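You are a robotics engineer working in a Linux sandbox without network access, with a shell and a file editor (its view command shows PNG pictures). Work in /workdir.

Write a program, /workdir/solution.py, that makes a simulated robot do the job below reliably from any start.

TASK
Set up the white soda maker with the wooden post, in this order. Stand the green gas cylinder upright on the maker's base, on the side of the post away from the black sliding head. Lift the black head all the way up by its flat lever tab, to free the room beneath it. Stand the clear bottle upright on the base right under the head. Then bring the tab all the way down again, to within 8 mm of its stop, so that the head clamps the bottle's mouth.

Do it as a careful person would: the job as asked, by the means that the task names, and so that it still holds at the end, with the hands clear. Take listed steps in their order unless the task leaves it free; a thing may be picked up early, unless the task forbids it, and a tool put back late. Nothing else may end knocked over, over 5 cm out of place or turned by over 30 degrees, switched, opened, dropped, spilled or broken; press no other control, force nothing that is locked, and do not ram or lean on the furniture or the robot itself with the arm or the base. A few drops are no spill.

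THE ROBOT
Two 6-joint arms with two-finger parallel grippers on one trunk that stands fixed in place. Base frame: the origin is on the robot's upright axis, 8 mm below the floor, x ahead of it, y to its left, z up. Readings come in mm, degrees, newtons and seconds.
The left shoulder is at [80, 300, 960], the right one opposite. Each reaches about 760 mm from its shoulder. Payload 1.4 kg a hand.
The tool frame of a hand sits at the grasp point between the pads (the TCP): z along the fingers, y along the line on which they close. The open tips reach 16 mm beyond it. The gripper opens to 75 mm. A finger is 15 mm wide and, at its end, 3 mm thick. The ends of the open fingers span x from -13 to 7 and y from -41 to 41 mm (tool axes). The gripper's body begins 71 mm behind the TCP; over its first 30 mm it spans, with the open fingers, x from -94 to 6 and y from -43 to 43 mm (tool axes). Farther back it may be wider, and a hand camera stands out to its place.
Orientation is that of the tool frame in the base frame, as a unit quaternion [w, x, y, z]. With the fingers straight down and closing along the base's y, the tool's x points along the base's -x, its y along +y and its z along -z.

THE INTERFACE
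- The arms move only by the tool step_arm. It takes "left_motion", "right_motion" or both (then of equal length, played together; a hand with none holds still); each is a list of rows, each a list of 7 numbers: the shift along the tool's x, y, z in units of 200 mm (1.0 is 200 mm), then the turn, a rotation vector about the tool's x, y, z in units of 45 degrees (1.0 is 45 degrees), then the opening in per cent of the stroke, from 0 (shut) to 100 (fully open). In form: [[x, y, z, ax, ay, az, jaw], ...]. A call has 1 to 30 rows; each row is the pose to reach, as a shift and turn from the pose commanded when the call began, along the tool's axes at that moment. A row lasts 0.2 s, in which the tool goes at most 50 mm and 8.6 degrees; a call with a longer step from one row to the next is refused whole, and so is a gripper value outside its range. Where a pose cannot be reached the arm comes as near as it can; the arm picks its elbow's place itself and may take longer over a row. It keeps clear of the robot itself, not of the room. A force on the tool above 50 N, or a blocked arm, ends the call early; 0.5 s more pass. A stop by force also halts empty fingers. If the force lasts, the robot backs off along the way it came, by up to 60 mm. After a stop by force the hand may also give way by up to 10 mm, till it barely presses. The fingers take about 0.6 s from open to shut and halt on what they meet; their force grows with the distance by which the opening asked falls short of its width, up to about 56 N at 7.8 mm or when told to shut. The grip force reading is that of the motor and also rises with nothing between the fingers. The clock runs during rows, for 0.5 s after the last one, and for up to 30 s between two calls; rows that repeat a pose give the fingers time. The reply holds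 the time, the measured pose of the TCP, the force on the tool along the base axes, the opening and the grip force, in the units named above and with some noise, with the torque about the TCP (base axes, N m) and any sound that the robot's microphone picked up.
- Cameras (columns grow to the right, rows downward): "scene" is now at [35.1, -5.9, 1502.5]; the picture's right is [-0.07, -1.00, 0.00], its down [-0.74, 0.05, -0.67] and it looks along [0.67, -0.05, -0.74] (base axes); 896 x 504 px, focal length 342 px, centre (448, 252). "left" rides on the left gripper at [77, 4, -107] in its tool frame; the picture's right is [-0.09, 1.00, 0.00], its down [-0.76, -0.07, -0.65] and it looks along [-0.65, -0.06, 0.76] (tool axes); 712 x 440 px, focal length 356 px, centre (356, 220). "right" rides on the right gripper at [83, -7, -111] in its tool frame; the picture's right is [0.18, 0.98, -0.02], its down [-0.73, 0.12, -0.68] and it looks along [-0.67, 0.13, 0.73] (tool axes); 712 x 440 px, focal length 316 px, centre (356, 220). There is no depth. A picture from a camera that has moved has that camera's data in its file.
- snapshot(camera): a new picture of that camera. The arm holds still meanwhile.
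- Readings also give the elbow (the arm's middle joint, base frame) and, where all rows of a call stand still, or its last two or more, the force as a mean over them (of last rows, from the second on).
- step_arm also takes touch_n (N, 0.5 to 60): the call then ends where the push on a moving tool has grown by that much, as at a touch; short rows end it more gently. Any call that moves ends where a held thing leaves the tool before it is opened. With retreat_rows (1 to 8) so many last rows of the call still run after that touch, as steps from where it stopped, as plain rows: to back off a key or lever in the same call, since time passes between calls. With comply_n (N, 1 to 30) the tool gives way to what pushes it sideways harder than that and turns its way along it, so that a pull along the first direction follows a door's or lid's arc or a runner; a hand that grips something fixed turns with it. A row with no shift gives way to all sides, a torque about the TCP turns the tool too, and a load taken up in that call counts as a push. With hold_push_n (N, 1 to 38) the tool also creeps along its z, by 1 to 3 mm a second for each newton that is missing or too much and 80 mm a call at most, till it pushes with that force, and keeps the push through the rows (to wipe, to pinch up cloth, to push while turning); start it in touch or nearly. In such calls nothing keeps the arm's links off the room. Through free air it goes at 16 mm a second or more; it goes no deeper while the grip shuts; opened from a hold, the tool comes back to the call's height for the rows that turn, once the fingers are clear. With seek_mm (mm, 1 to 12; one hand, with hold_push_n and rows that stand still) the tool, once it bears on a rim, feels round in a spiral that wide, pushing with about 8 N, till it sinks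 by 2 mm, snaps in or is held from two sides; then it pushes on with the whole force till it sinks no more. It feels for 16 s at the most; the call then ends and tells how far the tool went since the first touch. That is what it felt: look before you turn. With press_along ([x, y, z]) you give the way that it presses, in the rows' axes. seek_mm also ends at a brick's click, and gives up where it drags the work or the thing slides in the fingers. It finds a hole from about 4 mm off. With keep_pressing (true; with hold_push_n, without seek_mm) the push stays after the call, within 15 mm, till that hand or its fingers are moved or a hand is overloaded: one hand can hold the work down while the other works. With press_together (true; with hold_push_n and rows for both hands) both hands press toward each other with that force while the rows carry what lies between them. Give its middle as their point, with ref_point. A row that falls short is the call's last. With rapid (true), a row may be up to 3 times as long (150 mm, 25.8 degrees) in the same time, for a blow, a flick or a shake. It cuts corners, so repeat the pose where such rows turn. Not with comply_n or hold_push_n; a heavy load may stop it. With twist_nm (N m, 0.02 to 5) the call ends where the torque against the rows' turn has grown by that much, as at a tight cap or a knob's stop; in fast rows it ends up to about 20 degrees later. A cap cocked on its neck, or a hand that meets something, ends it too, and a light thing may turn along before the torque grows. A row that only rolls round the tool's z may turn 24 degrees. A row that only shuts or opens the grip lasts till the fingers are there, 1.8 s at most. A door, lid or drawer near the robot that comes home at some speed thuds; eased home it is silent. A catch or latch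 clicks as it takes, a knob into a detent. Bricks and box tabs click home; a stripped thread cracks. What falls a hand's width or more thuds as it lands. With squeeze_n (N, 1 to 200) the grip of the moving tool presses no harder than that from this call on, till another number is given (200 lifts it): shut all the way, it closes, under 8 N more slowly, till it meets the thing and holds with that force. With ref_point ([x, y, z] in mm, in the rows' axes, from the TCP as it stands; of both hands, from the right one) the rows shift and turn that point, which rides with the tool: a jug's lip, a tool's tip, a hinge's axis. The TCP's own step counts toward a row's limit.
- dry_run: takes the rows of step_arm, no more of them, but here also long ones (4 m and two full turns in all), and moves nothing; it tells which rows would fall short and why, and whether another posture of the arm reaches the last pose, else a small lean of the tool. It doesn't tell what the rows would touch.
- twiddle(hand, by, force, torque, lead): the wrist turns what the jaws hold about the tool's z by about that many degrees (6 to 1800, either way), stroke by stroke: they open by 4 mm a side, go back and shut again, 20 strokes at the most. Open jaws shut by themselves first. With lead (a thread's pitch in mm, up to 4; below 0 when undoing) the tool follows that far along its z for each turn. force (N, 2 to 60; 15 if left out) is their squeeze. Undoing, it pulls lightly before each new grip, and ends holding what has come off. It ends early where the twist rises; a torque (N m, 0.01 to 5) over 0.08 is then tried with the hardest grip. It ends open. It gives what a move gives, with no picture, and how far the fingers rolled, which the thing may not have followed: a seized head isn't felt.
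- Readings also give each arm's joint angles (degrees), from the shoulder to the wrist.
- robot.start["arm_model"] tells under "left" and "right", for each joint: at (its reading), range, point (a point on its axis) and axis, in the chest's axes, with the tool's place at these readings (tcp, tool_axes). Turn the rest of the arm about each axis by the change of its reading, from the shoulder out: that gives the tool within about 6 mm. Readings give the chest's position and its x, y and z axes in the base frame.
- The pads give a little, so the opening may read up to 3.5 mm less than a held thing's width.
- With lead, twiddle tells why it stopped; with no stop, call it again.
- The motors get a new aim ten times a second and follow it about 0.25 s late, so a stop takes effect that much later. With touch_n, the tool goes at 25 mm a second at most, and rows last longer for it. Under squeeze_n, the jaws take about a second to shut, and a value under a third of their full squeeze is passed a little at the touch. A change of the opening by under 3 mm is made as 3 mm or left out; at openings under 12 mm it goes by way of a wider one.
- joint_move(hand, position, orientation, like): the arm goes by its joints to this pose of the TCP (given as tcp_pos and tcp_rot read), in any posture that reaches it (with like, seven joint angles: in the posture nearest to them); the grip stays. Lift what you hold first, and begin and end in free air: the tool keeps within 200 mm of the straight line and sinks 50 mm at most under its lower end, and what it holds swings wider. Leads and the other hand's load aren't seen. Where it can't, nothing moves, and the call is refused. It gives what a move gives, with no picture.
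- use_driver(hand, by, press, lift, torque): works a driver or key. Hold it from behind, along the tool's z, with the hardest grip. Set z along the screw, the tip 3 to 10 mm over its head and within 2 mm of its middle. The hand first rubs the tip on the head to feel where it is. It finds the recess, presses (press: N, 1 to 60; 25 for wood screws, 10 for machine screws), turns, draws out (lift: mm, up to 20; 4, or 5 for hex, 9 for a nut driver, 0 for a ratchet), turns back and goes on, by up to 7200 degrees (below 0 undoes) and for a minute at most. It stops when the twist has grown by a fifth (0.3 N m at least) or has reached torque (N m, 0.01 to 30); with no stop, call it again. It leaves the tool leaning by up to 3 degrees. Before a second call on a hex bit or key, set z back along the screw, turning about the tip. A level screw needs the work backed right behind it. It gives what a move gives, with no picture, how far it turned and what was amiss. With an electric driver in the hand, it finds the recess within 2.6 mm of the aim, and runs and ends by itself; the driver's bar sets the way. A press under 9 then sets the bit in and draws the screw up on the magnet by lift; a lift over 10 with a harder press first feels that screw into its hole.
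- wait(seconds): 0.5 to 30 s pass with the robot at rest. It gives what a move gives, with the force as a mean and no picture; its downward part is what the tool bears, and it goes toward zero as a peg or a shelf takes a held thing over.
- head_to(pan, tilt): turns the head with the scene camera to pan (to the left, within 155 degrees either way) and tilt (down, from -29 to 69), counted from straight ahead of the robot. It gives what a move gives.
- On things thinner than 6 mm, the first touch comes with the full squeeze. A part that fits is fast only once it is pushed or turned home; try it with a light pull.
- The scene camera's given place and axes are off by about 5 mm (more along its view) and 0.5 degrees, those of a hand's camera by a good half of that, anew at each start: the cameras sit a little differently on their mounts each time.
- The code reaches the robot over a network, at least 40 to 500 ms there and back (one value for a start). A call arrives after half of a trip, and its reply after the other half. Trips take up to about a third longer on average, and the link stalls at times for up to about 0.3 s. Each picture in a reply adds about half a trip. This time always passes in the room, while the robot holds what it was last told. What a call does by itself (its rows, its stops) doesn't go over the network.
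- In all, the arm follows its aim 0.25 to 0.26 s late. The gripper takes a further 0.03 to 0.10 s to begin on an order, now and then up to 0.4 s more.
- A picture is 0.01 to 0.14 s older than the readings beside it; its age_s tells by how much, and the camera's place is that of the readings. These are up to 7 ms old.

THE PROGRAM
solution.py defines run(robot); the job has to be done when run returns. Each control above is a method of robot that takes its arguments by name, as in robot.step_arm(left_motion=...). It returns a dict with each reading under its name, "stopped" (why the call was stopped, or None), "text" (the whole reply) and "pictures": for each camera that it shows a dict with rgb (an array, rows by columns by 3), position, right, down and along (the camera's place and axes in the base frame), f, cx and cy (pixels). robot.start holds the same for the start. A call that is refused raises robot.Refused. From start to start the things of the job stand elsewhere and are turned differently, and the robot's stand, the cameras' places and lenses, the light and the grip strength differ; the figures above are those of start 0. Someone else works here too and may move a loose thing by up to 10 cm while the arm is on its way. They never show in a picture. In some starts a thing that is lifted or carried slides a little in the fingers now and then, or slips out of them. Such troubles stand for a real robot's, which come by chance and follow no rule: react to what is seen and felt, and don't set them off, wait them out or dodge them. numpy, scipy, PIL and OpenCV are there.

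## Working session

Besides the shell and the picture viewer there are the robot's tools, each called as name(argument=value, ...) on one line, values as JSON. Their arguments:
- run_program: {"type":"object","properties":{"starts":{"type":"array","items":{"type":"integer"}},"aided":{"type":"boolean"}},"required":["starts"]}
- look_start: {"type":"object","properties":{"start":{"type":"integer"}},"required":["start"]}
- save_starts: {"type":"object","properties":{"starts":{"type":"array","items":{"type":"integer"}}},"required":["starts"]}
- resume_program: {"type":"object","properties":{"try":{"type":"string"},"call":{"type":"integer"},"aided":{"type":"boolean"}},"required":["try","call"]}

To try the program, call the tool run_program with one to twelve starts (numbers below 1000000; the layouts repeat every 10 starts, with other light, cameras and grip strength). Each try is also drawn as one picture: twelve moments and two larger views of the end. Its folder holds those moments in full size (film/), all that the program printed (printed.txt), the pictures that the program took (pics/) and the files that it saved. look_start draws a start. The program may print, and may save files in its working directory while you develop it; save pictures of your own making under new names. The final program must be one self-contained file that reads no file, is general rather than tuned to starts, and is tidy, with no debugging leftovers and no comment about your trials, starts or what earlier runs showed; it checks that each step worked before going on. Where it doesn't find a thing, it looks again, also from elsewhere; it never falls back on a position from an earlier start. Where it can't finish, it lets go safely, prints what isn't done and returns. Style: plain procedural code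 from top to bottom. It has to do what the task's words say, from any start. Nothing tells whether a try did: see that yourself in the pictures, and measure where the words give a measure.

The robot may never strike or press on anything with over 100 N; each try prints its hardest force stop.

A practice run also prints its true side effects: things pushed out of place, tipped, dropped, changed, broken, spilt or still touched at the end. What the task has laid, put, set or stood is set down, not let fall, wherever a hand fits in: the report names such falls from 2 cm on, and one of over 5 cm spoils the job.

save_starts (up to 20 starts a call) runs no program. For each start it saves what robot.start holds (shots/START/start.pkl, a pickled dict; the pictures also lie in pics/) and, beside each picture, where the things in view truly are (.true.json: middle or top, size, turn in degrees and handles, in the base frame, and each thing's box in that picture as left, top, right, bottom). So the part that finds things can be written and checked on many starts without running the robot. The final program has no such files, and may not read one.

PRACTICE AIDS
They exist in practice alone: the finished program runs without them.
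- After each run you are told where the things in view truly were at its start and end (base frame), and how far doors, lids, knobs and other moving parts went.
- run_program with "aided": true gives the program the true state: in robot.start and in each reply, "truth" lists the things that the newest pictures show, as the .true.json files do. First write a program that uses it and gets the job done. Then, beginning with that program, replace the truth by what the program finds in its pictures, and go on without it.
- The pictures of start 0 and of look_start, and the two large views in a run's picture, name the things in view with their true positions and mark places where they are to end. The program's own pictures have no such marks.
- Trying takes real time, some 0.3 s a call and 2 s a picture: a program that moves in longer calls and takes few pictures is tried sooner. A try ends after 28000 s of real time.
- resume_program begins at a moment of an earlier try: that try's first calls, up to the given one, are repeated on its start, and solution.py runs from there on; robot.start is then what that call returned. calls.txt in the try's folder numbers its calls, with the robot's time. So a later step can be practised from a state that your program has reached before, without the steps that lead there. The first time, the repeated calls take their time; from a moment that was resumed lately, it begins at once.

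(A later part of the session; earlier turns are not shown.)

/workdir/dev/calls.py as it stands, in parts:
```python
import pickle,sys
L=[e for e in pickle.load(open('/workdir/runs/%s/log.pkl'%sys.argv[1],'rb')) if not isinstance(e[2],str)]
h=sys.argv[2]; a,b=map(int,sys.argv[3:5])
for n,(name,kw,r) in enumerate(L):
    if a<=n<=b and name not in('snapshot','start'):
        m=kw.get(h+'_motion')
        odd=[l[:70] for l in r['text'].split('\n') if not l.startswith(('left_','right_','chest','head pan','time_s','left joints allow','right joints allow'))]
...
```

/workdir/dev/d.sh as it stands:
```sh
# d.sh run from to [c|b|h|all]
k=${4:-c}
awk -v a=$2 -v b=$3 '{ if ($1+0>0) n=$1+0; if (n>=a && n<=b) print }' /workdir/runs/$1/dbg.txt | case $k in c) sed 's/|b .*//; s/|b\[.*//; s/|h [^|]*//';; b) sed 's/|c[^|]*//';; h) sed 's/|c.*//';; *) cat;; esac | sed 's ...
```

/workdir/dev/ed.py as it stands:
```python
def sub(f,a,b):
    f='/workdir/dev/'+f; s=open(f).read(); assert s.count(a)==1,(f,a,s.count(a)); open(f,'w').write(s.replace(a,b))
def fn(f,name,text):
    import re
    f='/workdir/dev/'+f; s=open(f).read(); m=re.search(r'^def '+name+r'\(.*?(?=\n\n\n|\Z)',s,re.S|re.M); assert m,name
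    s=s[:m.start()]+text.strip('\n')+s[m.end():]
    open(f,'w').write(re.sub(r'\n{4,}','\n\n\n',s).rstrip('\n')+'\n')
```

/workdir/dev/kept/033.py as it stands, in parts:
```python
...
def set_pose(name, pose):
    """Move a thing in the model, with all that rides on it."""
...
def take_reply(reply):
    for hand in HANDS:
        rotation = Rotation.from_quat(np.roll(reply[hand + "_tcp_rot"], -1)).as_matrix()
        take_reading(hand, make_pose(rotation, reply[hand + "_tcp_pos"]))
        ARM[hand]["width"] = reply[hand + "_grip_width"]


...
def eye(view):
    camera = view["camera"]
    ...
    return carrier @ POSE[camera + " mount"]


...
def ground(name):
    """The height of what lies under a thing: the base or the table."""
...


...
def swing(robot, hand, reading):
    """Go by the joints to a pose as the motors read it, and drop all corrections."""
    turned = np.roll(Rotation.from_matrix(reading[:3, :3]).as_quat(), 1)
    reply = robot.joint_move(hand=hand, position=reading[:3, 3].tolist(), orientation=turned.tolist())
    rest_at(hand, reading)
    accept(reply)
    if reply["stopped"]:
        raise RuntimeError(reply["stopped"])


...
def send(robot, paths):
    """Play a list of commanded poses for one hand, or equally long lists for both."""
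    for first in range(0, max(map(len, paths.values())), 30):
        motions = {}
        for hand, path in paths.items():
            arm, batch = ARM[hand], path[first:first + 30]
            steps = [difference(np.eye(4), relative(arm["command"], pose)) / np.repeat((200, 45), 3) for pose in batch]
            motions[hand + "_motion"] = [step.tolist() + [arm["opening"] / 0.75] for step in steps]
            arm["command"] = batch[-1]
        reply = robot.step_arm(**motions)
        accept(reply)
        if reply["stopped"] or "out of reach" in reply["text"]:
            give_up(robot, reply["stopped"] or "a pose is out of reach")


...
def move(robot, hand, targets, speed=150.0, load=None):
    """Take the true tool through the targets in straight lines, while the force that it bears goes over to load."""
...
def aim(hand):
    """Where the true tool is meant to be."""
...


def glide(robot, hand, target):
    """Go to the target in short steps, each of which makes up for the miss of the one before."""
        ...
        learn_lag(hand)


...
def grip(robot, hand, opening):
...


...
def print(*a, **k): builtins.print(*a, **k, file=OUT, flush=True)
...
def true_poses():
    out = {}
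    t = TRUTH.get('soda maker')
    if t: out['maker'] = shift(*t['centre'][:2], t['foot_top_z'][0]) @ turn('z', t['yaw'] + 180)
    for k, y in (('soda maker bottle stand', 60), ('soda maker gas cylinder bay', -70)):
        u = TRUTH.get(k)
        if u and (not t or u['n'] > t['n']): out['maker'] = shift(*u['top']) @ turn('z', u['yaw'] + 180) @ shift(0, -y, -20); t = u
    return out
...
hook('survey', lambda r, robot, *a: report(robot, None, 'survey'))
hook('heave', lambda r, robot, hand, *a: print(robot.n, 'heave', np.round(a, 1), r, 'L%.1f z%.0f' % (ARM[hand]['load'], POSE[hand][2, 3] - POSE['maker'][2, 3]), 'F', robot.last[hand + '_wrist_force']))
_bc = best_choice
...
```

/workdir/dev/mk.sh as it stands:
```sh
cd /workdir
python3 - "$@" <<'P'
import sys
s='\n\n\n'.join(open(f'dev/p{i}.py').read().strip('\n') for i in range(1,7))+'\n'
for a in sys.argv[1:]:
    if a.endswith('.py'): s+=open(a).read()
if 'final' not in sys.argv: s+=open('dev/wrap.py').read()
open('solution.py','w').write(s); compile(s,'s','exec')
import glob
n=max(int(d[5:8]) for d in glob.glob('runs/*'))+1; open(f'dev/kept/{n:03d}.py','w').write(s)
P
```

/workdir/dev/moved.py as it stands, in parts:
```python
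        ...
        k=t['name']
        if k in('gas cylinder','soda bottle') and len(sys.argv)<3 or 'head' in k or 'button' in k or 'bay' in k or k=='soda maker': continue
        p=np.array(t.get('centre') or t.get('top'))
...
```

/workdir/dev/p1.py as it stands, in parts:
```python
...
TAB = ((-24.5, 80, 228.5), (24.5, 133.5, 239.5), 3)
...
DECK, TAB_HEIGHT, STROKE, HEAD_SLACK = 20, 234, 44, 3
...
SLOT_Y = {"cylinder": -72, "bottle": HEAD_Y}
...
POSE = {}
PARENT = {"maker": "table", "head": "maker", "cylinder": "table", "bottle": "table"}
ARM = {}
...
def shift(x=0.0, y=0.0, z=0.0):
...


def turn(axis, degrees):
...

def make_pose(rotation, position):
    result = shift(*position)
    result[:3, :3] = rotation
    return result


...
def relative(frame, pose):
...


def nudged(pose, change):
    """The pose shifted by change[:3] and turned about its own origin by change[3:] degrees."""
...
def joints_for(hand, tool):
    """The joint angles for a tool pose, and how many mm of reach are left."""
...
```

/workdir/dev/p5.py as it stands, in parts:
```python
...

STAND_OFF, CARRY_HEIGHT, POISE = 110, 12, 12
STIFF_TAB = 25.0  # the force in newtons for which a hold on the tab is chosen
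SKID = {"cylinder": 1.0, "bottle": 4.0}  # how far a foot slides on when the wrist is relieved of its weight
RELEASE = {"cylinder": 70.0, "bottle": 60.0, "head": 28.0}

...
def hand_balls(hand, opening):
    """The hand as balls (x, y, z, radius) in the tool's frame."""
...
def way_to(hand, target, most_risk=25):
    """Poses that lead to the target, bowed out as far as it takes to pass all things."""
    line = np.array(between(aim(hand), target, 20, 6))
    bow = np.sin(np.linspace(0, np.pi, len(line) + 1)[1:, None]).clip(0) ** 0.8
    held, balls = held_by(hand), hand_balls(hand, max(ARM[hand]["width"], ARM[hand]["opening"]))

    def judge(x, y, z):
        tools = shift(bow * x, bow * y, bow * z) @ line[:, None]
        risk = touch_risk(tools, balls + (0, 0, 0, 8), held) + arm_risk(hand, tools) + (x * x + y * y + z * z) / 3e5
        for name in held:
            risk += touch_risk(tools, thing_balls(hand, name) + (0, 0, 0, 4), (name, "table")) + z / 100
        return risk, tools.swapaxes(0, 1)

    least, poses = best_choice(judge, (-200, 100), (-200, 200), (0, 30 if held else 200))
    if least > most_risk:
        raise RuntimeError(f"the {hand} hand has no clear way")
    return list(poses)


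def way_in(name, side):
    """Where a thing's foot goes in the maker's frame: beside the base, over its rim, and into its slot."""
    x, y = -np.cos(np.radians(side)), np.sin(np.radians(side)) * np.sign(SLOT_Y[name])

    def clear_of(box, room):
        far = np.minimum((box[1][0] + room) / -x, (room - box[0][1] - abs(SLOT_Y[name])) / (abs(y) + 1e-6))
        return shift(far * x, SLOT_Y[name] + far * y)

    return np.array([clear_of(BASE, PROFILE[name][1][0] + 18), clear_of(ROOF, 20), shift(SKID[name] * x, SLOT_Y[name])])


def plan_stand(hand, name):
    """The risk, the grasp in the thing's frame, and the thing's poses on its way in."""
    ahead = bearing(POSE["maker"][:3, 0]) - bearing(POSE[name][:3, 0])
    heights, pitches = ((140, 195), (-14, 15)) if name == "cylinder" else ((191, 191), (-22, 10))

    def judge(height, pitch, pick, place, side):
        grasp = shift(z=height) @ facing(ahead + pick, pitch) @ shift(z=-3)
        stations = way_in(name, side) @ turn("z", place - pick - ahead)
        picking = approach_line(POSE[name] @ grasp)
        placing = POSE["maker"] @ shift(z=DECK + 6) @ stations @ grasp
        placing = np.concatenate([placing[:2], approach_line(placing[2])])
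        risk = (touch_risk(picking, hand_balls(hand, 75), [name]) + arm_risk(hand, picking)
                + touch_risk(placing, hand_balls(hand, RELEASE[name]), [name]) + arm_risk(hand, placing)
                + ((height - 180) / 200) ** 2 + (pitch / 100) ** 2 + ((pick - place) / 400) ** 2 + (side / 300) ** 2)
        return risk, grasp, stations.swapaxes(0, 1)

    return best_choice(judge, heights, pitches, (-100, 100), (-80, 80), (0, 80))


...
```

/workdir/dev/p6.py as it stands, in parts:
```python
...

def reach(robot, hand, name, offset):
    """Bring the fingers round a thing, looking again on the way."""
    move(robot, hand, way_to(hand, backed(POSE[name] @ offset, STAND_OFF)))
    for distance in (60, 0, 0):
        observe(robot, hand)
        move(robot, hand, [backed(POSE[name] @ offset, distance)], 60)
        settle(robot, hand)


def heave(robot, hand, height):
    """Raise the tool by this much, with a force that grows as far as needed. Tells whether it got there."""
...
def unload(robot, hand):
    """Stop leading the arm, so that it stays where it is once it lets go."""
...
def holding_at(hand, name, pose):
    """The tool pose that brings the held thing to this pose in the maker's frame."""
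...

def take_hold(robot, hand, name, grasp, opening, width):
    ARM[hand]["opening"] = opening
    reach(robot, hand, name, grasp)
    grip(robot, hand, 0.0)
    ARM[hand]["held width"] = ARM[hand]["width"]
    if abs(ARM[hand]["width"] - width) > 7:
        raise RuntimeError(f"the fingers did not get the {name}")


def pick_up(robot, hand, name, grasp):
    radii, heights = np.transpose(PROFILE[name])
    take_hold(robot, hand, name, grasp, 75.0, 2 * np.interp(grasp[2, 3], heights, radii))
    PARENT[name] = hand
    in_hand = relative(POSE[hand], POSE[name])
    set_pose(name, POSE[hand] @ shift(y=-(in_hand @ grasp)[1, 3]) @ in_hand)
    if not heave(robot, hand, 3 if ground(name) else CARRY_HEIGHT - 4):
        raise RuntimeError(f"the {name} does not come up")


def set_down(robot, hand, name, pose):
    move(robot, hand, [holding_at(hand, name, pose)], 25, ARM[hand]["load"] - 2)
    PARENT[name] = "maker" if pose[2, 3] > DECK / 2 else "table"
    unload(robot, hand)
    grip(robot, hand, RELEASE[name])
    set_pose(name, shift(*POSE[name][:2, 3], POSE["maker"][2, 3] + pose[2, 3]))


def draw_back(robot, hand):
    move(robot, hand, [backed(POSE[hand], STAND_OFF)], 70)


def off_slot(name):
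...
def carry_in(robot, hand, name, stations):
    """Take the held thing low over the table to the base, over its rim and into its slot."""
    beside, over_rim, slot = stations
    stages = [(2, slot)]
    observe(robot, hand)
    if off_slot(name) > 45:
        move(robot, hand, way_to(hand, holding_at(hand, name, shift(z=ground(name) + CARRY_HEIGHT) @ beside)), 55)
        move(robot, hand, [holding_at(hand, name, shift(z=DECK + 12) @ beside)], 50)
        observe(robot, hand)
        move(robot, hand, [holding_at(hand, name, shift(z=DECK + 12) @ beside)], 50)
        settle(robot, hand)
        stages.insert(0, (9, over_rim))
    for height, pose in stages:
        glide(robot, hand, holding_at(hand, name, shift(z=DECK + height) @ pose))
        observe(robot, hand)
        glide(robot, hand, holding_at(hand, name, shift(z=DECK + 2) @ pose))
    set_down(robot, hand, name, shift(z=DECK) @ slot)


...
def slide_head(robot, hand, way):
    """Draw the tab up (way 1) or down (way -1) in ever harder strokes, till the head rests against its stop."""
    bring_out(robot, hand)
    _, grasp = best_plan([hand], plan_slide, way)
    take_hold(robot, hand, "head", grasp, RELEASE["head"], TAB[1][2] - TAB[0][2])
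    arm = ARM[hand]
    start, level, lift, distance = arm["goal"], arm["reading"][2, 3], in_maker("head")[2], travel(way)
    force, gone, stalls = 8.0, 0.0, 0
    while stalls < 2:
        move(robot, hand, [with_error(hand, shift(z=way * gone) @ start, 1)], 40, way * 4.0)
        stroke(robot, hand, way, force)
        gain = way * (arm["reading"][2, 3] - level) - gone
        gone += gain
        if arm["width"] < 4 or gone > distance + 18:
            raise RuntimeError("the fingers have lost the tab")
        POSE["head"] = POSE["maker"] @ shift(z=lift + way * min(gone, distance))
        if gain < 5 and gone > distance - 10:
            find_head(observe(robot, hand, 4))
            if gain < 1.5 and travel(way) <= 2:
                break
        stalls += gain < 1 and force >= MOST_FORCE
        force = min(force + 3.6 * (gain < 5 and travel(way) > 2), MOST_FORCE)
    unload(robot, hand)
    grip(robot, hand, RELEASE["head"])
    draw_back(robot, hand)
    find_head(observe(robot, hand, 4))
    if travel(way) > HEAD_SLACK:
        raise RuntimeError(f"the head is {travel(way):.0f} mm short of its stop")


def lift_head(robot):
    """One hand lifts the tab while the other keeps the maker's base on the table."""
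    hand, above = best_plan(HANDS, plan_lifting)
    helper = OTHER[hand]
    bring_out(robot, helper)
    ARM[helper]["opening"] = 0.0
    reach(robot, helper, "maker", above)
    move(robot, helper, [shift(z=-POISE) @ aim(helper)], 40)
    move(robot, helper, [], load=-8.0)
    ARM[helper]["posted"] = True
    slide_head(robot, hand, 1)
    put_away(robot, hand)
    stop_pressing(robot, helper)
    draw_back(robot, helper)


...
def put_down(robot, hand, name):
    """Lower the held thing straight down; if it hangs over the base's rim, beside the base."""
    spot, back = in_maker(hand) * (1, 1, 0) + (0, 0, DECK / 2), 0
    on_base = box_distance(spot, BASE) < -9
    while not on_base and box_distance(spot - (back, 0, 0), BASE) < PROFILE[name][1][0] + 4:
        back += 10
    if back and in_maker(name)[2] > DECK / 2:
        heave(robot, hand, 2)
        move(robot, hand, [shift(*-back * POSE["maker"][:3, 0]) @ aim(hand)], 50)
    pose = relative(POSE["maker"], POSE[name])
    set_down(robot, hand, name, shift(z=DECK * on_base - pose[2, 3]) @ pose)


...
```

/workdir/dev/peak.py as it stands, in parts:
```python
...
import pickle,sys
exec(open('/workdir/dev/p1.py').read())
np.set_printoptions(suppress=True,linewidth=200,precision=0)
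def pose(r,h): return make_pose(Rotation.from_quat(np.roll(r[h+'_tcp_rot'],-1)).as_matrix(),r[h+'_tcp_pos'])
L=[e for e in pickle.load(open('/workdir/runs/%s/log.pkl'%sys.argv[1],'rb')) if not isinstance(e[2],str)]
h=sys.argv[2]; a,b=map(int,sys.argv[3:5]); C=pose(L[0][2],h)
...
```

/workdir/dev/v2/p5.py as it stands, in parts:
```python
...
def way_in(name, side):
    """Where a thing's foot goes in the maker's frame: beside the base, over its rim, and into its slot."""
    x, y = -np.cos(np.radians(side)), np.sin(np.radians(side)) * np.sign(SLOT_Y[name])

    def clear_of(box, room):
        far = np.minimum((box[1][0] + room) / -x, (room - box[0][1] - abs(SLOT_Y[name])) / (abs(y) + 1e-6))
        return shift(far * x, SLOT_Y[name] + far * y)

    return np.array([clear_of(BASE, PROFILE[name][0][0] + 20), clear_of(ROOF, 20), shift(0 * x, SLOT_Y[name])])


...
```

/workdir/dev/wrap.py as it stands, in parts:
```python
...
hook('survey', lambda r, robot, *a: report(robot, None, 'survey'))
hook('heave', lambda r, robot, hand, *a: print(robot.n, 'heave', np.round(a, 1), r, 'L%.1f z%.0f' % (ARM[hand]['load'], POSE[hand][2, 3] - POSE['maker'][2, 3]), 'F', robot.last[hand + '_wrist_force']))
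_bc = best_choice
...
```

```bash
cd /workdir; bash dev/d.sh 033_start224 168 310 b | sed 's/|h[^|]*//' | cut -c1-140; python3 dev/calls.py 033_start224 right 268 284 | cut -c1-100
```

```text
178 obs r e[-8 -2.1 1.9 -0.5 -0.1 3 ] miss[0 -1 -3] L0.0 w28 |m 92/82[-3 -4 1 0] |b 96/71[-113 238 0]0 d[1 0 0]0
 way_to 0.01 [ 8.6 2.3 16.1]
181 obs r e[3.4 -3.7 -6.5 0 0.4 0.3] miss[1 1 1] L0.0 w75 |m 91/96[-3 -4 1 0] |b 91/86[-114 237 0]0 d[0 -1 0]0
184 obs r e[1.5 -2 -8 -0.3 0.3 0.2] miss[0 1 0] L0.0 w75 |m 91/96[-3 -4 1 0] |b 86/89[-113 237 0]0 d[1 -1 0]0
188 obs r e[2.1 -5.7 -8.8 -0.5 0.5 0.1] miss[1 0 0] L0.0 w75 |m 91/97[-3 -4 1 0] |b 0/95[-113 236 0]0 d[1 -2 0]0
194 heave [8] True L0.8 z201 F [0.0, -0.7, -3.1]
196 obs r e[1.9 -7.6 -8.7 -0.6 1 0 ] miss[0 1 -2] L0.8 w41 |m 91/97[-3 -4 1 0] |b 0/91[-116 233 11]1 d[0 -2 2]1
 way_to 0.04 [-37.5 11.4 0 ]
200 obs r e[0.4 -2.5 -7.2 -0.4 0.6 0.4] miss[0 2 2] L0.8 w41 |m 88/87[-3 -4 1 0] |b 0/90[-125 88 36]0 d[0 1 1]1
209 obs r e[-0.6 -2.8 -7 -0.5 1 0.7] miss[0 0 0] L0.8 w41 |m 88/89[-3 -4 1 0] |b 0/90[-72 72 29]0 d[0 1 2]1
218 obs r e[-0.8 -2.9 -8.3 -0.4 1.1 0.8] miss[-1 -1 0] L0.8 w41 |m 90/91[-3 -4 1 0] |b 58/91[-7 58 21]1 d[-2 0 1]0
225 obs r e[0.8 -4.6 -6.5 -0.2 1.1 0.6] miss[1 0 -3] L0.0 w60 |m 90/93[-3 -4 1 0] |b 86/84[4 51 20]0 d[-1 0 0]0
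 plan_stand 286.44 [191 -19.3 -30.9 -30.8 2.2]
 plan_stand 0.42 [191 -13.1 -29 -12.8 14.8]
227 obs r e[1 -5 -7.5 -0.3 0.8 0.5] miss[1 0 -3] L0.0 w60 |m 90/94[-3 -4 1 0] |b 82/81[6 51 20]0 d[0 -1 0]0
 way_to 0.02 [-4.2 5.2 5.9]
230 obs r e[4 -5 -3.6 -0.1 0 0.1] miss[-1 0 2] L0.0 w74 |m 88/90[-3 -4 1 0] |b 84/87[5 51 20]0 d[0 0 0]0
233 obs r e[2.3 -2.3 -5.7 -0.5 -0.1 0.2] miss[0 0 1] L0.0 w74 |m 87/88[-3 -4 1 0] |b 81/90[5 52 20]0 d[0 0 0]0
241 obs r e[0.5 -1.2 -8.1 -1.4 0 0.3] miss[0 2 0] L0.0 w74 |m 85/94[-4 -5 1 0] |b 52/93[5 51 20]0 d[0 1 0]0
269 heave [3] True L16.0 z216 F [2.7, -0.4, -17.5]
271 obs r e[4.5 -4.1 -9 -1.7 -0.4 -1 ] miss[6 -14 -1] L16.0 w41 |m 66/93[-1 -7 1 0] |b 32/81[11 43 20]2 d[-1 -1 -6]3
278 obs r e[4.8 -8.5 -10.1 0.4 0.4 -0.9] miss[1 0 -4] L16.0 w41 |m 77/94[-1 -6 1 -1] |b 0/84[14 53 15]3 d[2 1 -7]3
286 obs r e[4.7 -4 -8.1 0.3 0.2 -0.1] miss[-1 0 -4] L0.0 w60 |m 87/92[-2 -4 1 -1] |b 73/86[-6 52 20]0 d[2 -1 0]0
 plan_stand 6.33 [191 -19.3 -32.4 -31.3 1.1]
 plan_stand 0.36 [191 -8.5 -27.2 -11.5 12 ]
288 obs r e[3.2 -4.1 -7.4 -0.1 0.4 0.1] miss[-1 0 -4] L0.0 w60 |m 90/93[-3 -4 1 0] |b 81/88[-7 52 20]0 d[1 0 0]0
 way_to 0.01 [-2.7 -2.9 0 ]
291 obs r e[3.4 -4.3 -5.4 0 -0 0 ] miss[0 1 1] L0.0 w74 |m 88/90[-3 -4 1 0] |b 78/82[-7 52 20]0 d[1 -1 0]0
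294 obs r e[1.6 -1.9 -6.4 -0.3 0.1 0.1] miss[0 0 0] L0.0 w74 |m 88/90[-3 -4 1 0] |b 73/86[-7 52 20]0 d[1 0 0]0
297 obs r e[1.4 -2.9 -7.3 -0.2 0.2 0.1] miss[-1 1 1] L0.0 w74 |m 87/95[-3 -4 1 0] |b 0/93[-7 52 20]0 d[0 0 0]0
301 heave [3] True L1.6 z216 F [-0.1, 0.8, -4.0]
303 obs r e[2 -4.1 -7.8 -0 0.4 0 ] miss[0 1 -1] L1.6 w39 |m 91/93[-3 -4 1 0] |b 67/95[-10 53 26]1 d[-1 1 1]1
268 step_ 2 436.0 [703, -170, 1105] [3, 1, -18] 40.8 56.3
269 step_ 1 436.9 [703, -170, 1106] [3, 0, -18] 40.8 55.9
272 step_ 2 439.0 [703, -169, 1107] [18, 8, -17] 40.8 56.1
273 step_ 2 440.1 [701, -163, 1107] [21, 10, -19] 40.8 56.0
274 step_ 2 441.1 [699, -159, 1106] [23, 10, -19] 40.8 55.9
275 step_ 2 442.2 [696, -156, 1106] [24, 9, -21] 40.8 55.4
276 step_ 2 443.3 [698, -149, 1104] [20, 6, -19] 40.8 55.0
279 step_ 2 445.6 [695, -149, 1104] [16, 4, -19] 40.8 54.9
280 step_ 2 446.7 [692, -148, 1105] [21, 4, -19] 40.8 55.1
281 step_ 3 447.9 [690, -145, 1103] [12, 0, -16] 40.8 55.5
282 step_ 18 452.2 [688, -136, 1094] [-2, -1, 1] 40.4 56.0
283 step_ 3 453.7 [688, -136, 1094] [-3, -2, 1] 59.6 0.0
284 step_ 8 456.0 [584, -101, 1090] [6, 3, -1] 59.6 0.1
```

```bash
cd /workdir; cat > dev/tr.py <<'P'
# tr.py run hand thing a b: true place of the thing in the maker frame per call
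import pickle,sys
exec(open('/workdir/dev/p1.py').read())
np.set_printoptions(suppress=True,linewidth=200,precision=0)
L=[e for e in pickle.load(open('/workdir/runs/%s/log.pkl'%sys.argv[1],'rb')) if not isinstance(e[2],str)]
h=sys.argv[2]; th={'b':'soda bottle','c':'gas cylinder'}[sys.argv[3]]; a,b=map(int,sys.argv[4:6]); T={}
def pose(r,h): return make_pose(Rotation.from_quat(np.roll(r[h+'_tcp_rot'],-1)).as_matrix(),r[h+'_tcp_pos'])
C=pose(L[0][2],h)
for n,(name,kw,r) in enumerate(L):
    for t in r.get('truth') or []: T[t['name']]=t
    if name=='joint_move' and kw['hand']==h: C=make_pose(Rotation.from_quat(np.roll(kw['orientation'],-1)).as_matrix(),kw['position'])
    if name=='step_arm' and h+'_motion' in kw: C=C@nudged(np.eye(4),np.array(kw[h+'_motion'][-1][:6])*np.repeat((200,45),3))
    if r['stopped']: C=pose(r,h)
    if a<=n<=b and name=='step_arm':
        u=T['soda maker bottle stand']; M=shift(*u['top'])@turn('z',u['yaw']+180)@shift(0,-60,-20); H=relative(M,pose(r,h))
        print(n,len(kw.get(h+'_motion',[])),'thing',relative(M,shift(*T[th]['centre']))[:3,3],T[th]['tilt'],'hand',H[:3,3],'lead',str((10*(joints_for(h,C)[0]-joints_for(h,pose(r,h))[0])).round()).replace('.',''),np.array(r[h+'_wrist_force']),r[h+'_grip_width'])
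P
python3 dev/tr.py 033_start224 right b 210 246
```

```text
210 1 thing [-67.  71. 121.] 1 hand [-73.  70. 220.] lead [-3  2  5 -9 -2 -2] [-2. -2.  2.] 40.8
211 2 thing [-57.  68. 123.] 1 hand [-62.  67. 222.] lead [-4  0 -3 -3 -7  6] [-6. -2. -1.] 40.8
212 2 thing [-48.  66. 122.] 1 hand [-52.  64. 222.] lead [-3  4 -5 -7 -6  1] [-6. -1. -2.] 40.8
213 2 thing [-36.  64. 121.] 1 hand [-41.  63. 220.] lead [ -2   5 -10  -1  -1   0] [-6. -3. -1.] 40.8
214 2 thing [-25.  63. 120.] 1 hand [-30.  63. 220.] lead [-4  3 -9  1 -5  3] [-6. -2. -0.] 40.8
215 2 thing [-13.  61. 121.] 0 hand [-18.  60. 221.] lead [-3  1 -3 -4 -3  3] [-7. -3. -2.] 40.8
216 2 thing [ -4.  58. 120.] 0 hand [ -9.  57. 220.] lead [-3  3 -5 -6 -6  4] [-6. -2. -2.] 40.8
219 1 thing [ -2.  59. 122.] 1 hand [ -8.  59. 222.] lead [ -2   5  -6 -13  -1  -2] [-5. -1.  1.] 40.8
220 3 thing [ -2.  59. 121.] 1 hand [ -8.  58. 220.] lead [-2 14 10 16  1 -1] [-1.  0.  3.] 40.8
221 2 thing [ -2.  59. 121.] 1 hand [ -8.  58. 221.] lead [-1  6  1  1 -1 -2] [1. 1. 1.] 40.8
222 3 thing [  6.  51. 120.] 0 hand [ -8.  58. 220.] lead [-1  6  0  2  0 -1] [1. 1. 1.] 59.6
223 8 thing [  6.  51. 120.] 0 hand [-116.   72.  218.] lead [  1 -10  10 -12  -2  -4] [ 5.  3. -1.] 59.6
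228 4 thing [  6.  51. 120.] 0 hand [-97. 106. 220.] lead [ 2  6 -6  5  5  4] [-6. -7.  1.] 74.4
231 4 thing [  6.  51. 120.] 0 hand [-57.  82. 216.] lead [-2  7 -5  4 -3  4] [-7. -4.  0.] 74.4
234 6 thing [  6.  51. 120.] 0 hand [ -5.  55. 216.] lead [ -6   7 -11  12  -3   0] [-16.  -7.   0.] 74.4
235 1 thing [  5.  51. 120.] 0 hand [ -5.  54. 216.] lead [ -9   5 -11  15  -4  -6] [-11.  -3.  -2.] 74.4
236 1 thing [  5.  50. 120.] 0 hand [ -6.  53. 217.] lead [-12  -1  -9  13  -4  -5] [-8. -0. -1.] 74.4
237 1 thing [  5.  50. 120.] 0 hand [ -5.  53. 217.] lead [-14  -5   1   5  -1  -3] [ 2.  5. -1.] 74.4
238 1 thing [  5.  50. 120.] 0 hand [ -5.  51. 216.] lead [-14  -6   1   4   9  -4] [ 0.  4. -0.] 74.4
239 1 thing [  5.  50. 120.] 0 hand [ -5.  51. 217.] lead [-15  -4  -8   0  13  -3] [-2.  2. -2.] 74.4
242 1 thing [  6.  52. 120.] 0 hand [ -5.  50. 217.] lead [-15   6 -13   6  16  -2] [-2.  4. -2.] 74.4
243 1 thing [  6.  52. 120.] 0 hand [ -5.  50. 217.] lead [-16   1  -8  -5  17   6] [-12.  -2.  -2.] 74.4
244 1 thing [  6.  52. 120.] 0 hand [ -4.  49. 216.] lead [-16 -13   7  -4  19   7] [ 2.  6. -1.] 74.4
245 1 thing [  6.  52. 120.] 0 hand [ -5.  47. 215.] lead [-16 -16   9  -2  14   6] [ 3.  6. -2.] 74.4
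246 1 thing [  6.  52. 120.] 0 hand [ -5.  48. 216.] lead [-16 -17   7  -4   3   5] [ 8.  8. -2.] 74.4
```

```bash
cd /workdir; cp solution.py /tmp/solution_keep.py; cat > solution.py <<'P'
def show(r,tag):
    for t in r["truth"]:
        if t["name"] in("soda bottle",): print(tag,t["centre"],t["tilt"],r.get("right_grip_width"),r.get("right_gripper_force"))
def run(robot):
    show(robot.snapshot(camera="right"),"s")
    for o in (35,38,41,44,47,60):
        show(robot.step_arm(right_motion=[[0]*6+[o/.75]]),o)
P
```

```text
(no output)
```

resume_program(try="033_start224", call=221, aided=true)

```text
start 224: the program ran to its end; ended at 394 s after 7 calls; force stops 0; side effects: the hand isn't clear of soda maker bottle; picture: runs/034_start224/film.png
truly, at the start (base frame, mm): gas cylinder middle [638.0, -397.0, 1004.0], turned 74.0 degrees; soda maker gas cylinder bay top [687.0, -277.0, 892.0], turned 176.0 degrees; soda maker sealing head middle [697.0, -128.0, 1106.0], slid to 44.0 (shut 0.0, open 44.0); soda bottle middle [595.0, 38.0, 972.0], turned 24.0 degrees; soda maker bottle stand top [695.0, -147.0, 892.0], turned 176.0 degrees
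truly, at the end (base frame, mm): gas cylinder middle [686.0, -280.0, 1024.0], turned 103.0 degrees; soda maker sealing head middle [698.0, -128.0, 1149.0], slid to 0.5 (shut 0.0, open 44.0); soda bottle middle [695.0, -154.0, 992.0], turned -5.0 degrees; soda maker middle [692.0, -207.0, 1039.0], turned 176.0 degrees; soda maker gas button middle [694.0, -177.0, 1212.0], slid to -0.0 (shut 0.0, open 6.0)
truly, parts that move: soda maker sealing head slides from 0 (shut) to 44 (open) mm: 44 at the start, -0 to 44 on the way, 0.5 at the end; soda maker gas button slides from 0 (shut) to 6 (open) mm: -0 at the start, -0 to -0 on the way, -0 at the end
s [694.0, -148.0, 993.0] 1 None None
35 [694.0, -148.0, 993.0] 1 40.8 56.6
38 [694.0, -148.0, 993.0] 1 40.8 23.9
41 [695.0, -152.0, 993.0] 2 41.2 1.6
44 [695.0, -152.0, 993.0] 1 44.0 0.0
47 [695.0, -153.0, 992.0] 1 47.2 0.1
60 [695.0, -154.0, 992.0] 0 60.0 0.1
```

resume_program(try="030_start210", call=192, aided=true)

```text
start 210: the program ran to its end; ended at 278 s after 7 calls; force stops 0; side effects: the hand isn't clear of soda maker bottle; picture: runs/035_start210/film.png
truly, at the start (base frame, mm): gas cylinder middle [581.0, -206.0, 1021.0], turned 48.0 degrees; soda maker gas cylinder bay top [740.0, -89.0, 908.0], turned -163.0 degrees; soda maker sealing head middle [698.0, 54.0, 1122.0], slid to 44.0 (shut 0.0, open 44.0); soda bottle middle [593.0, 137.0, 988.0], turned 102.0 degrees; soda maker bottle stand top [703.0, 36.0, 908.0], turned -163.0 degrees
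truly, at the end (base frame, mm): gas cylinder middle [742.0, -89.0, 1041.0], turned 55.0 degrees; soda maker gas cylinder bay top [741.0, -88.0, 908.0], turned -164.0 degrees; soda maker sealing head middle [699.0, 55.0, 1166.0], slid to 0.4 (shut 0.0, open 44.0); soda bottle middle [710.0, 40.0, 1008.0], turned 90.0 degrees; soda maker middle [721.0, -21.0, 1056.0], turned -164.0 degrees; soda maker gas button middle [713.0, 8.0, 1228.0], slid to -0.0 (shut 0.0, open 6.0)
truly, parts that move: soda maker sealing head slides from 0 (shut) to 44 (open) mm: 44 at the start, 0.3 to 44 on the way, 0.4 at the end; soda maker gas button slides from 0 (shut) to 6 (open) mm: -0 at the start, -0 to -0 on the way, -0 at the end
s [706.0, 38.0, 1009.0] 2 None None
35 [706.0, 38.0, 1009.0] 2 40.6 55.5
38 [706.0, 38.0, 1009.0] 2 40.8 29.8
41 [710.0, 39.0, 1008.0] 1 41.5 3.3
44 [710.0, 39.0, 1008.0] 0 44.4 0.1
47 [710.0, 40.0, 1008.0] 0 47.4 0.1
60 [710.0, 40.0, 1008.0] 0 60.4 0.0
```

```bash
cd /workdir; grep -h heave runs/026*/dbg.txt runs/03[03]*/dbg.txt | awk '{print $5}' | sort | uniq -c | sort -k2.2n | tr '\n' ' '
```

```text
      1 L10.4       1 L16.0       6 L9.6       9 L1.6       9 L8.8      10 L8.0      19 L0.8 
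```

resume_program(try="033_start224", call=219, aided=true)

```text
start 224: the program ran to its end; ended at 392 s after 7 calls; force stops 0; side effects: the hand isn't clear of soda maker head; picture: runs/036_start224/film.png
truly, at the start (base frame, mm): gas cylinder middle [638.0, -397.0, 1004.0], turned 74.0 degrees; soda maker gas cylinder bay top [687.0, -277.0, 892.0], turned 176.0 degrees; soda maker sealing head middle [697.0, -128.0, 1106.0], slid to 44.0 (shut 0.0, open 44.0); soda bottle middle [595.0, 38.0, 972.0], turned 24.0 degrees; soda maker bottle stand top [695.0, -147.0, 892.0], turned 176.0 degrees
truly, at the end (base frame, mm): gas cylinder middle [686.0, -280.0, 1024.0], turned 103.0 degrees; soda maker sealing head middle [698.0, -128.0, 1150.0], slid to 0.4 (shut 0.0, open 44.0); soda bottle middle [695.0, -148.0, 992.0], turned 12.0 degrees; soda maker middle [692.0, -207.0, 1039.0], turned 176.0 degrees; soda maker gas button middle [694.0, -177.0, 1212.0], slid to -0.0 (shut 0.0, open 6.0)
truly, parts that move: soda maker sealing head slides from 0 (shut) to 44 (open) mm: 44 at the start, -0 to 44 on the way, 0.4 at the end; soda maker gas button slides from 0 (shut) to 6 (open) mm: -0 at the start, -0 to -0 on the way, -0 at the end
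s [694.0, -148.0, 994.0] 1 None None
35 [693.0, -148.0, 992.0] 1 40.8 55.6
38 [693.0, -148.0, 992.0] 1 40.8 24.1
41 [695.0, -148.0, 992.0] 0 41.6 4.5
44 [695.0, -148.0, 992.0] 0 44.8 0.0
47 [695.0, -148.0, 992.0] 0 47.6 0.0
60 [695.0, -148.0, 992.0] 0 59.6 0.1
```

resume_program(try="030_start210", call=190, aided=true)

```text
start 210: the program ran to its end; ended at 275 s after 7 calls; force stops 0; side effects: the hand isn't clear of soda maker bottle; picture: runs/037_start210/film.png
truly, at the start (base frame, mm): gas cylinder middle [581.0, -206.0, 1021.0], turned 48.0 degrees; soda maker gas cylinder bay top [740.0, -89.0, 908.0], turned -163.0 degrees; soda maker sealing head middle [698.0, 54.0, 1122.0], slid to 44.0 (shut 0.0, open 44.0); soda bottle middle [593.0, 137.0, 988.0], turned 102.0 degrees; soda maker bottle stand top [703.0, 36.0, 908.0], turned -163.0 degrees
truly, at the end (base frame, mm): gas cylinder middle [742.0, -89.0, 1041.0], turned 55.0 degrees; soda maker gas cylinder bay top [741.0, -88.0, 908.0], turned -164.0 degrees; soda maker sealing head middle [699.0, 55.0, 1166.0], slid to 0.4 (shut 0.0, open 44.0); soda bottle middle [705.0, 38.0, 1008.0], turned 87.0 degrees; soda maker middle [721.0, -21.0, 1056.0], turned -164.0 degrees; soda maker gas button middle [713.0, 8.0, 1228.0], slid to -0.0 (shut 0.0, open 6.0)
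truly, parts that move: soda maker sealing head slides from 0 (shut) to 44 (open) mm: 44 at the start, 0.3 to 44 on the way, 0.4 at the end; soda maker gas button slides from 0 (shut) to 6 (open) mm: -0 at the start, -0 to -0 on the way, -0 at the end
s [705.0, 37.0, 1012.0] 1 None None
35 [705.0, 37.0, 1012.0] 1 40.6 55.2
38 [705.0, 37.0, 1008.0] 1 40.8 29.8
41 [705.0, 37.0, 1008.0] 0 41.1 2.4
44 [705.0, 38.0, 1008.0] 0 44.2 0.9
47 [705.0, 38.0, 1008.0] 0 47.3 0.1
60 [705.0, 38.0, 1008.0] 0 60.2 0.0
```

```bash
cd /workdir/dev; python3 - <<'P'
from ed import *
sub('p5.py','shift(SKID[name] * x, SLOT_Y[name])])','shift(0 * x, SLOT_Y[name])])')
sub('p5.py','SKID = {"cylinder": 1.0, "bottle": 4.0}  # how far a foot slides on when the wrist is relieved of its weight\n','MOST_LOAD = {"cylinder": 16.0, "bottle": 5.0}\n')
sub('p5.py','''def plan_stand(hand, name):''','''def gape(name):
    """How wide the jaws open to take a thing: on the base there is less room."""
    return RELEASE[name] if ground(name) else 75.0


def plan_stand(hand, name):''')
sub('p5.py','hand_balls(hand, 75), [name])','hand_balls(hand, gape(name)), [name])')
fn('p6.py','heave','''def heave(robot, hand, name, height):
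    """Raise the held thing by this much, with a force that grows as far as needed."""
    arm = ARM[hand]
    start, level, gone, gain = aim(hand), POSE[hand][2, 3], 0.0, 0.0
    while gone < height:
        if arm["load"] > MOST_LOAD[name]:
            raise RuntimeError(f"the {name} does not come up")
        move(robot, hand, [shift(z=min(gone + 8, height + 4)) @ start], 50, arm["load"] + 0.8 * (gain < 3))
        gain = POSE[hand][2, 3] - level - gone
        gone += gain
''')
sub('p6.py','''    if not heave(robot, hand, 3 if ground(name) else CARRY_HEIGHT - 4):
        raise RuntimeError(f"the {name} does not come up")
''','''    heave(robot, hand, name, 3 if ground(name) else CARRY_HEIGHT - 4)
''')
sub('p6.py','heave(robot, hand, 2)','heave(robot, hand, name, 2)')
sub('p6.py','''def take_hold(robot, hand, name, grasp, opening, width):
    ARM[hand]["opening"] = opening
    reach(robot, hand, name, grasp)
''','''def take_hold(robot, hand, name, grasp, width):
    reach(robot, hand, name, grasp, gape(name))
''')
sub('p6.py','''def reach(robot, hand, name, offset):
    """Bring the fingers round a thing, looking again on the way."""
''','''def reach(robot, hand, name, offset, opening):
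    """Bring the fingers round a thing, looking again on the way."""
    grip(robot, hand, opening)
''')
sub('p6.py','grasp, 75.0, 2 *','grasp, 2 *')
sub('p6.py','"head", grasp, RELEASE["head"], TAB','"head", grasp, TAB')
sub('p6.py','''    ARM[helper]["opening"] = 0.0
    reach(robot, helper, "maker", above)''','''    reach(robot, helper, "maker", above, 0.0)''')
sub('p5.py','max(ARM[hand]["width"], ARM[hand]["opening"])','ARM[hand]["width"]')
fn('p6.py','set_down','''def set_down(robot, hand, name, pose):
    """The heavy cylinder is lowered till it stands; the bottle sinks its last bit in the eased grip."""
    if name == "cylinder":
        move(robot, hand, [holding_at(hand, name, pose)], 25, ARM[hand]["load"] - 2)
    else:
        glide(robot, hand, holding_at(hand, name, shift(z=HOVER) @ pose))
        grip(robot, hand, ARM[hand]["width"] + 2)
    PARENT[name] = "maker" if pose[2, 3] > DECK / 2 else "table"
    unload(robot, hand)
    grip(robot, hand, RELEASE[name])
    set_pose(name, shift(*POSE[name][:2, 3], POSE["maker"][2, 3] + pose[2, 3]))
''')
sub('p5.py','STAND_OFF, CARRY_HEIGHT, POISE = 110, 12, 12','STAND_OFF, CARRY_HEIGHT, POISE, HOVER = 110, 12, 12, 2.5')
sub('p6.py','stages = [(2, slot)]','stages = [(HOVER, slot)]')
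sub('p6.py','shift(z=DECK + 2) @ pose','shift(z=DECK + HOVER) @ pose')
sub('wrap.py',"np.round(a, 1), r,","a,")
P
grep -n 'MOST_LOAD\|gape' p?.py
```

```text
p5.py:5:MOST_LOAD = {"cylinder": 16.0, "bottle": 5.0}
p5.py:157:def gape(name):
p5.py:173:        risk = (touch_risk(picking, hand_balls(hand, gape(name)), [name]) + arm_risk(hand, picking)
p6.py:114:        if arm["load"] > MOST_LOAD[name]:
p6.py:134:    reach(robot, hand, name, grasp, gape(name))
```

```bash
cd /workdir; sed -i 's/to take a thing: on the base there/to take a thing: at the maker there/' dev/p5.py; cat > /tmp/q.py <<'P'
import pickle,sys,glob,numpy as np,os
for d in sorted(glob.glob('/workdir/runs/*')):
  if not os.path.exists(d+'/log.pkl'): continue
  try: L=[e for e in pickle.load(open(d+'/log.pkl','rb')) if not isinstance(e[2],str)]
  except Exception as e: continue
  last={}; out=[]
  for n,(name,kw,r) in enumerate(L):
    if 'left_tcp_pos' in r: R=r
    for t in r.get('truth') or []:
        k=t['name']; p=np.array(t.get('centre') or t.get('top'))
        near=min(np.linalg.norm((np.array(R[h+'_tcp_pos'])-p)[:2]) for h in('left','right'))
        if k in last and np.linalg.norm(p-last[k][1])>8 and near>60 and ('head' not in k): out.append('%s %d-%d %s %d'%(k[-12:],last[k][0],n,(p-last[k][1]).astype(int).tolist(),near))
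        last[k]=(n,p)
  print(d[-12:],out[:3]) if out else print('.',end='')
P
python3 /tmp/q.py | cut -c1-220; du -sh runs; df -h /workdir | tail -1
```

```text
..s/008_start1 ['cylinder bay 113-114 [-6, 12, 3] 154', 'r gas button 113-114 [2, -6, 6] 109', 'gas cylinder 114-115 [5, -9, -4] 192']
/008_start10 ['r gas button 105-106 [1, -7, 6] 108', 'gas cylinder 111-112 [39, -127, -88] 322', 'cylinder bay 110-112 [-30, 87, 13] 89']
s/008_start2 ['r gas button 112-113 [1, -9, 3] 111', 'cylinder bay 113-114 [-3, 11, 2] 169', 'gas cylinder 114-115 [30, -163, -128] 367']
s/008_start3 ['gas cylinder 108-109 [0, 7, -4] 199', 'bottle stand 108-109 [-1, -6, -19] 64', 'soda maker 108-109 [-3, 9, -12] 124']
s/008_start4 ['r gas button 104-105 [0, -9, 3] 112', 'r gas button 106-107 [-1, -9, 4] 118', 'gas cylinder 108-109 [-11, -182, -139] 375']
s/008_start5 ['gas cylinder 84-85 [9, 11, 0] 191', 'cylinder bay 84-85 [10, 11, 0] 189', 'soda maker 84-85 [23, 8, 0] 123']
s/008_start6 ['r gas button 105-106 [-2, -8, 4] 102', 'cylinder bay 110-111 [0, 8, 2] 172', 'r gas button 110-111 [-1, -6, 6] 115']
s/008_start7 ['cylinder bay 111-112 [-4, 9, 2] 171', 'r gas button 111-112 [0, -9, 6] 104', 'cylinder bay 112-113 [-6, 17, 4] 152']
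s/008_start8 ['bottle stand 59-60 [26, 0, 0] 135', 'soda maker 59-60 [38, 3, 0] 87', 'r gas button 59-60 [32, 1, 0] 109']
s/008_start9 ['gas cylinder 108-109 [-2, 14, -3] 186', 'soda maker 108-109 [-2, 24, -13] 107', 'r gas button 108-109 [-3, 45, -15] 79']
/009_start10 ['cylinder bay 21-46 [-12, 31, 0] 126', 'soda bottle 46-47 [-128, 142, -885] 170', 'soda bottle 47-48 [73, 143, -63] 375']
/009_start20 ['soda bottle 38-39 [-267, 202, -939] 257', 'soda bottle 39-40 [-33, 54, -4] 320']
/009_start30 ['soda bottle 41-42 [-162, -3, -99] 83', 'soda bottle 42-43 [-103, 586, -848] 636']
.../011_start10 ['bottle stand 34-35 [-12, -3, 0] 65', 'soda maker 34-35 [-9, -2, 0] 97', 'r gas button 34-35 [-11, -3, 0] 77']
........s/014_start6 ['cylinder bay 161-162 [12, -2, 0] 60', 'soda maker 161-162 [9, -2, 0] 90', 'r gas button 161-162 [9, -2, 0] 114']
s/014_start7 ['bottle stand 161-162 [-1, 11, 0] 168', 'soda maker 161-162 [0, 11, 0] 108', 'r gas button 161-162 [0, 11, 0] 137']
../015_start10 ['gas cylinder 127-128 [-8, -1, 0] 142', 'r gas button 127-128 [-9, -2, 0] 64', 'soda maker 127-128 [-9, -1, 0] 81']
..s/016_start7 ['soda bottle 221-222 [-24, -4, -6] 89', 'soda bottle 222-223 [8, 19, -2] 75', 'soda bottle 223-224 [-7, -10, 1] 81']
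.....s/020_start9 ['gas cylinder 7-8 [-4, 13, 1] 112', 'bottle stand 7-8 [-10, 13, 1] 64', 'soda maker 7-8 [-7, 13, 1] 61']
s/021_start4 ['gas cylinder 121-122 [-9, 16, 3] 154', 'r gas button 121-122 [2, 12, 0] 74', 'soda maker 121-122 [3, 12, 1] 98']
s/021_start9 ['gas cylinder 296-297 [-1, 9, 1] 113', 'cylinder bay 296-297 [-3, 9, 1] 110', 'bottle stand 296-297 [-9, 9, 1] 66']
.......s/024_start5 ['gas cylinder 99-100 [22, 4, 6] 156', 'bottle stand 99-100 [27, 5, 7] 64', 'soda maker 99-100 [32, 2, 6] 107']
s/024_start8 ['gas cylinder 116-117 [124, 10, -101] 101', 'n of carrots 116-117 [5, -8, 0] 173']
......026_start204 ['gas cylinder 125-126 [-30, 31, 4] 122', 'soda maker 125-126 [-9, 22, 2] 72', 'gas cylinder 126-127 [24, -4, -2] 127']
.....027_start203 ['gas cylinder 24-25 [10, -8, 0] 162', 'r gas button 24-25 [8, -7, 0] 83', 'soda maker 24-25 [9, -7, 0] 102']
.029_start204 ['cylinder bay 127-128 [8, -2, -2] 174']
029_start207 ['cylinder bay 134-135 [-1, 10, 1] 132', 'soda maker 134-135 [-1, 8, 2] 76']
....030_start214 ['gas cylinder 138-139 [-33, 24, 4] 114', 'r gas button 138-139 [6, 9, 2] 66', 'soda maker 138-139 [1, 10, 3] 76']
030_start215 ['soda bottle 243-244 [-10, 2, 0] 93']
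.........
14G	runs
/dev/vda        252G   16G   66G  19% /
```

```bash
cd /workdir; rm -f runs/0[01]*/log.pkl; bash dev/mk.sh
```

```text
(no output)
```

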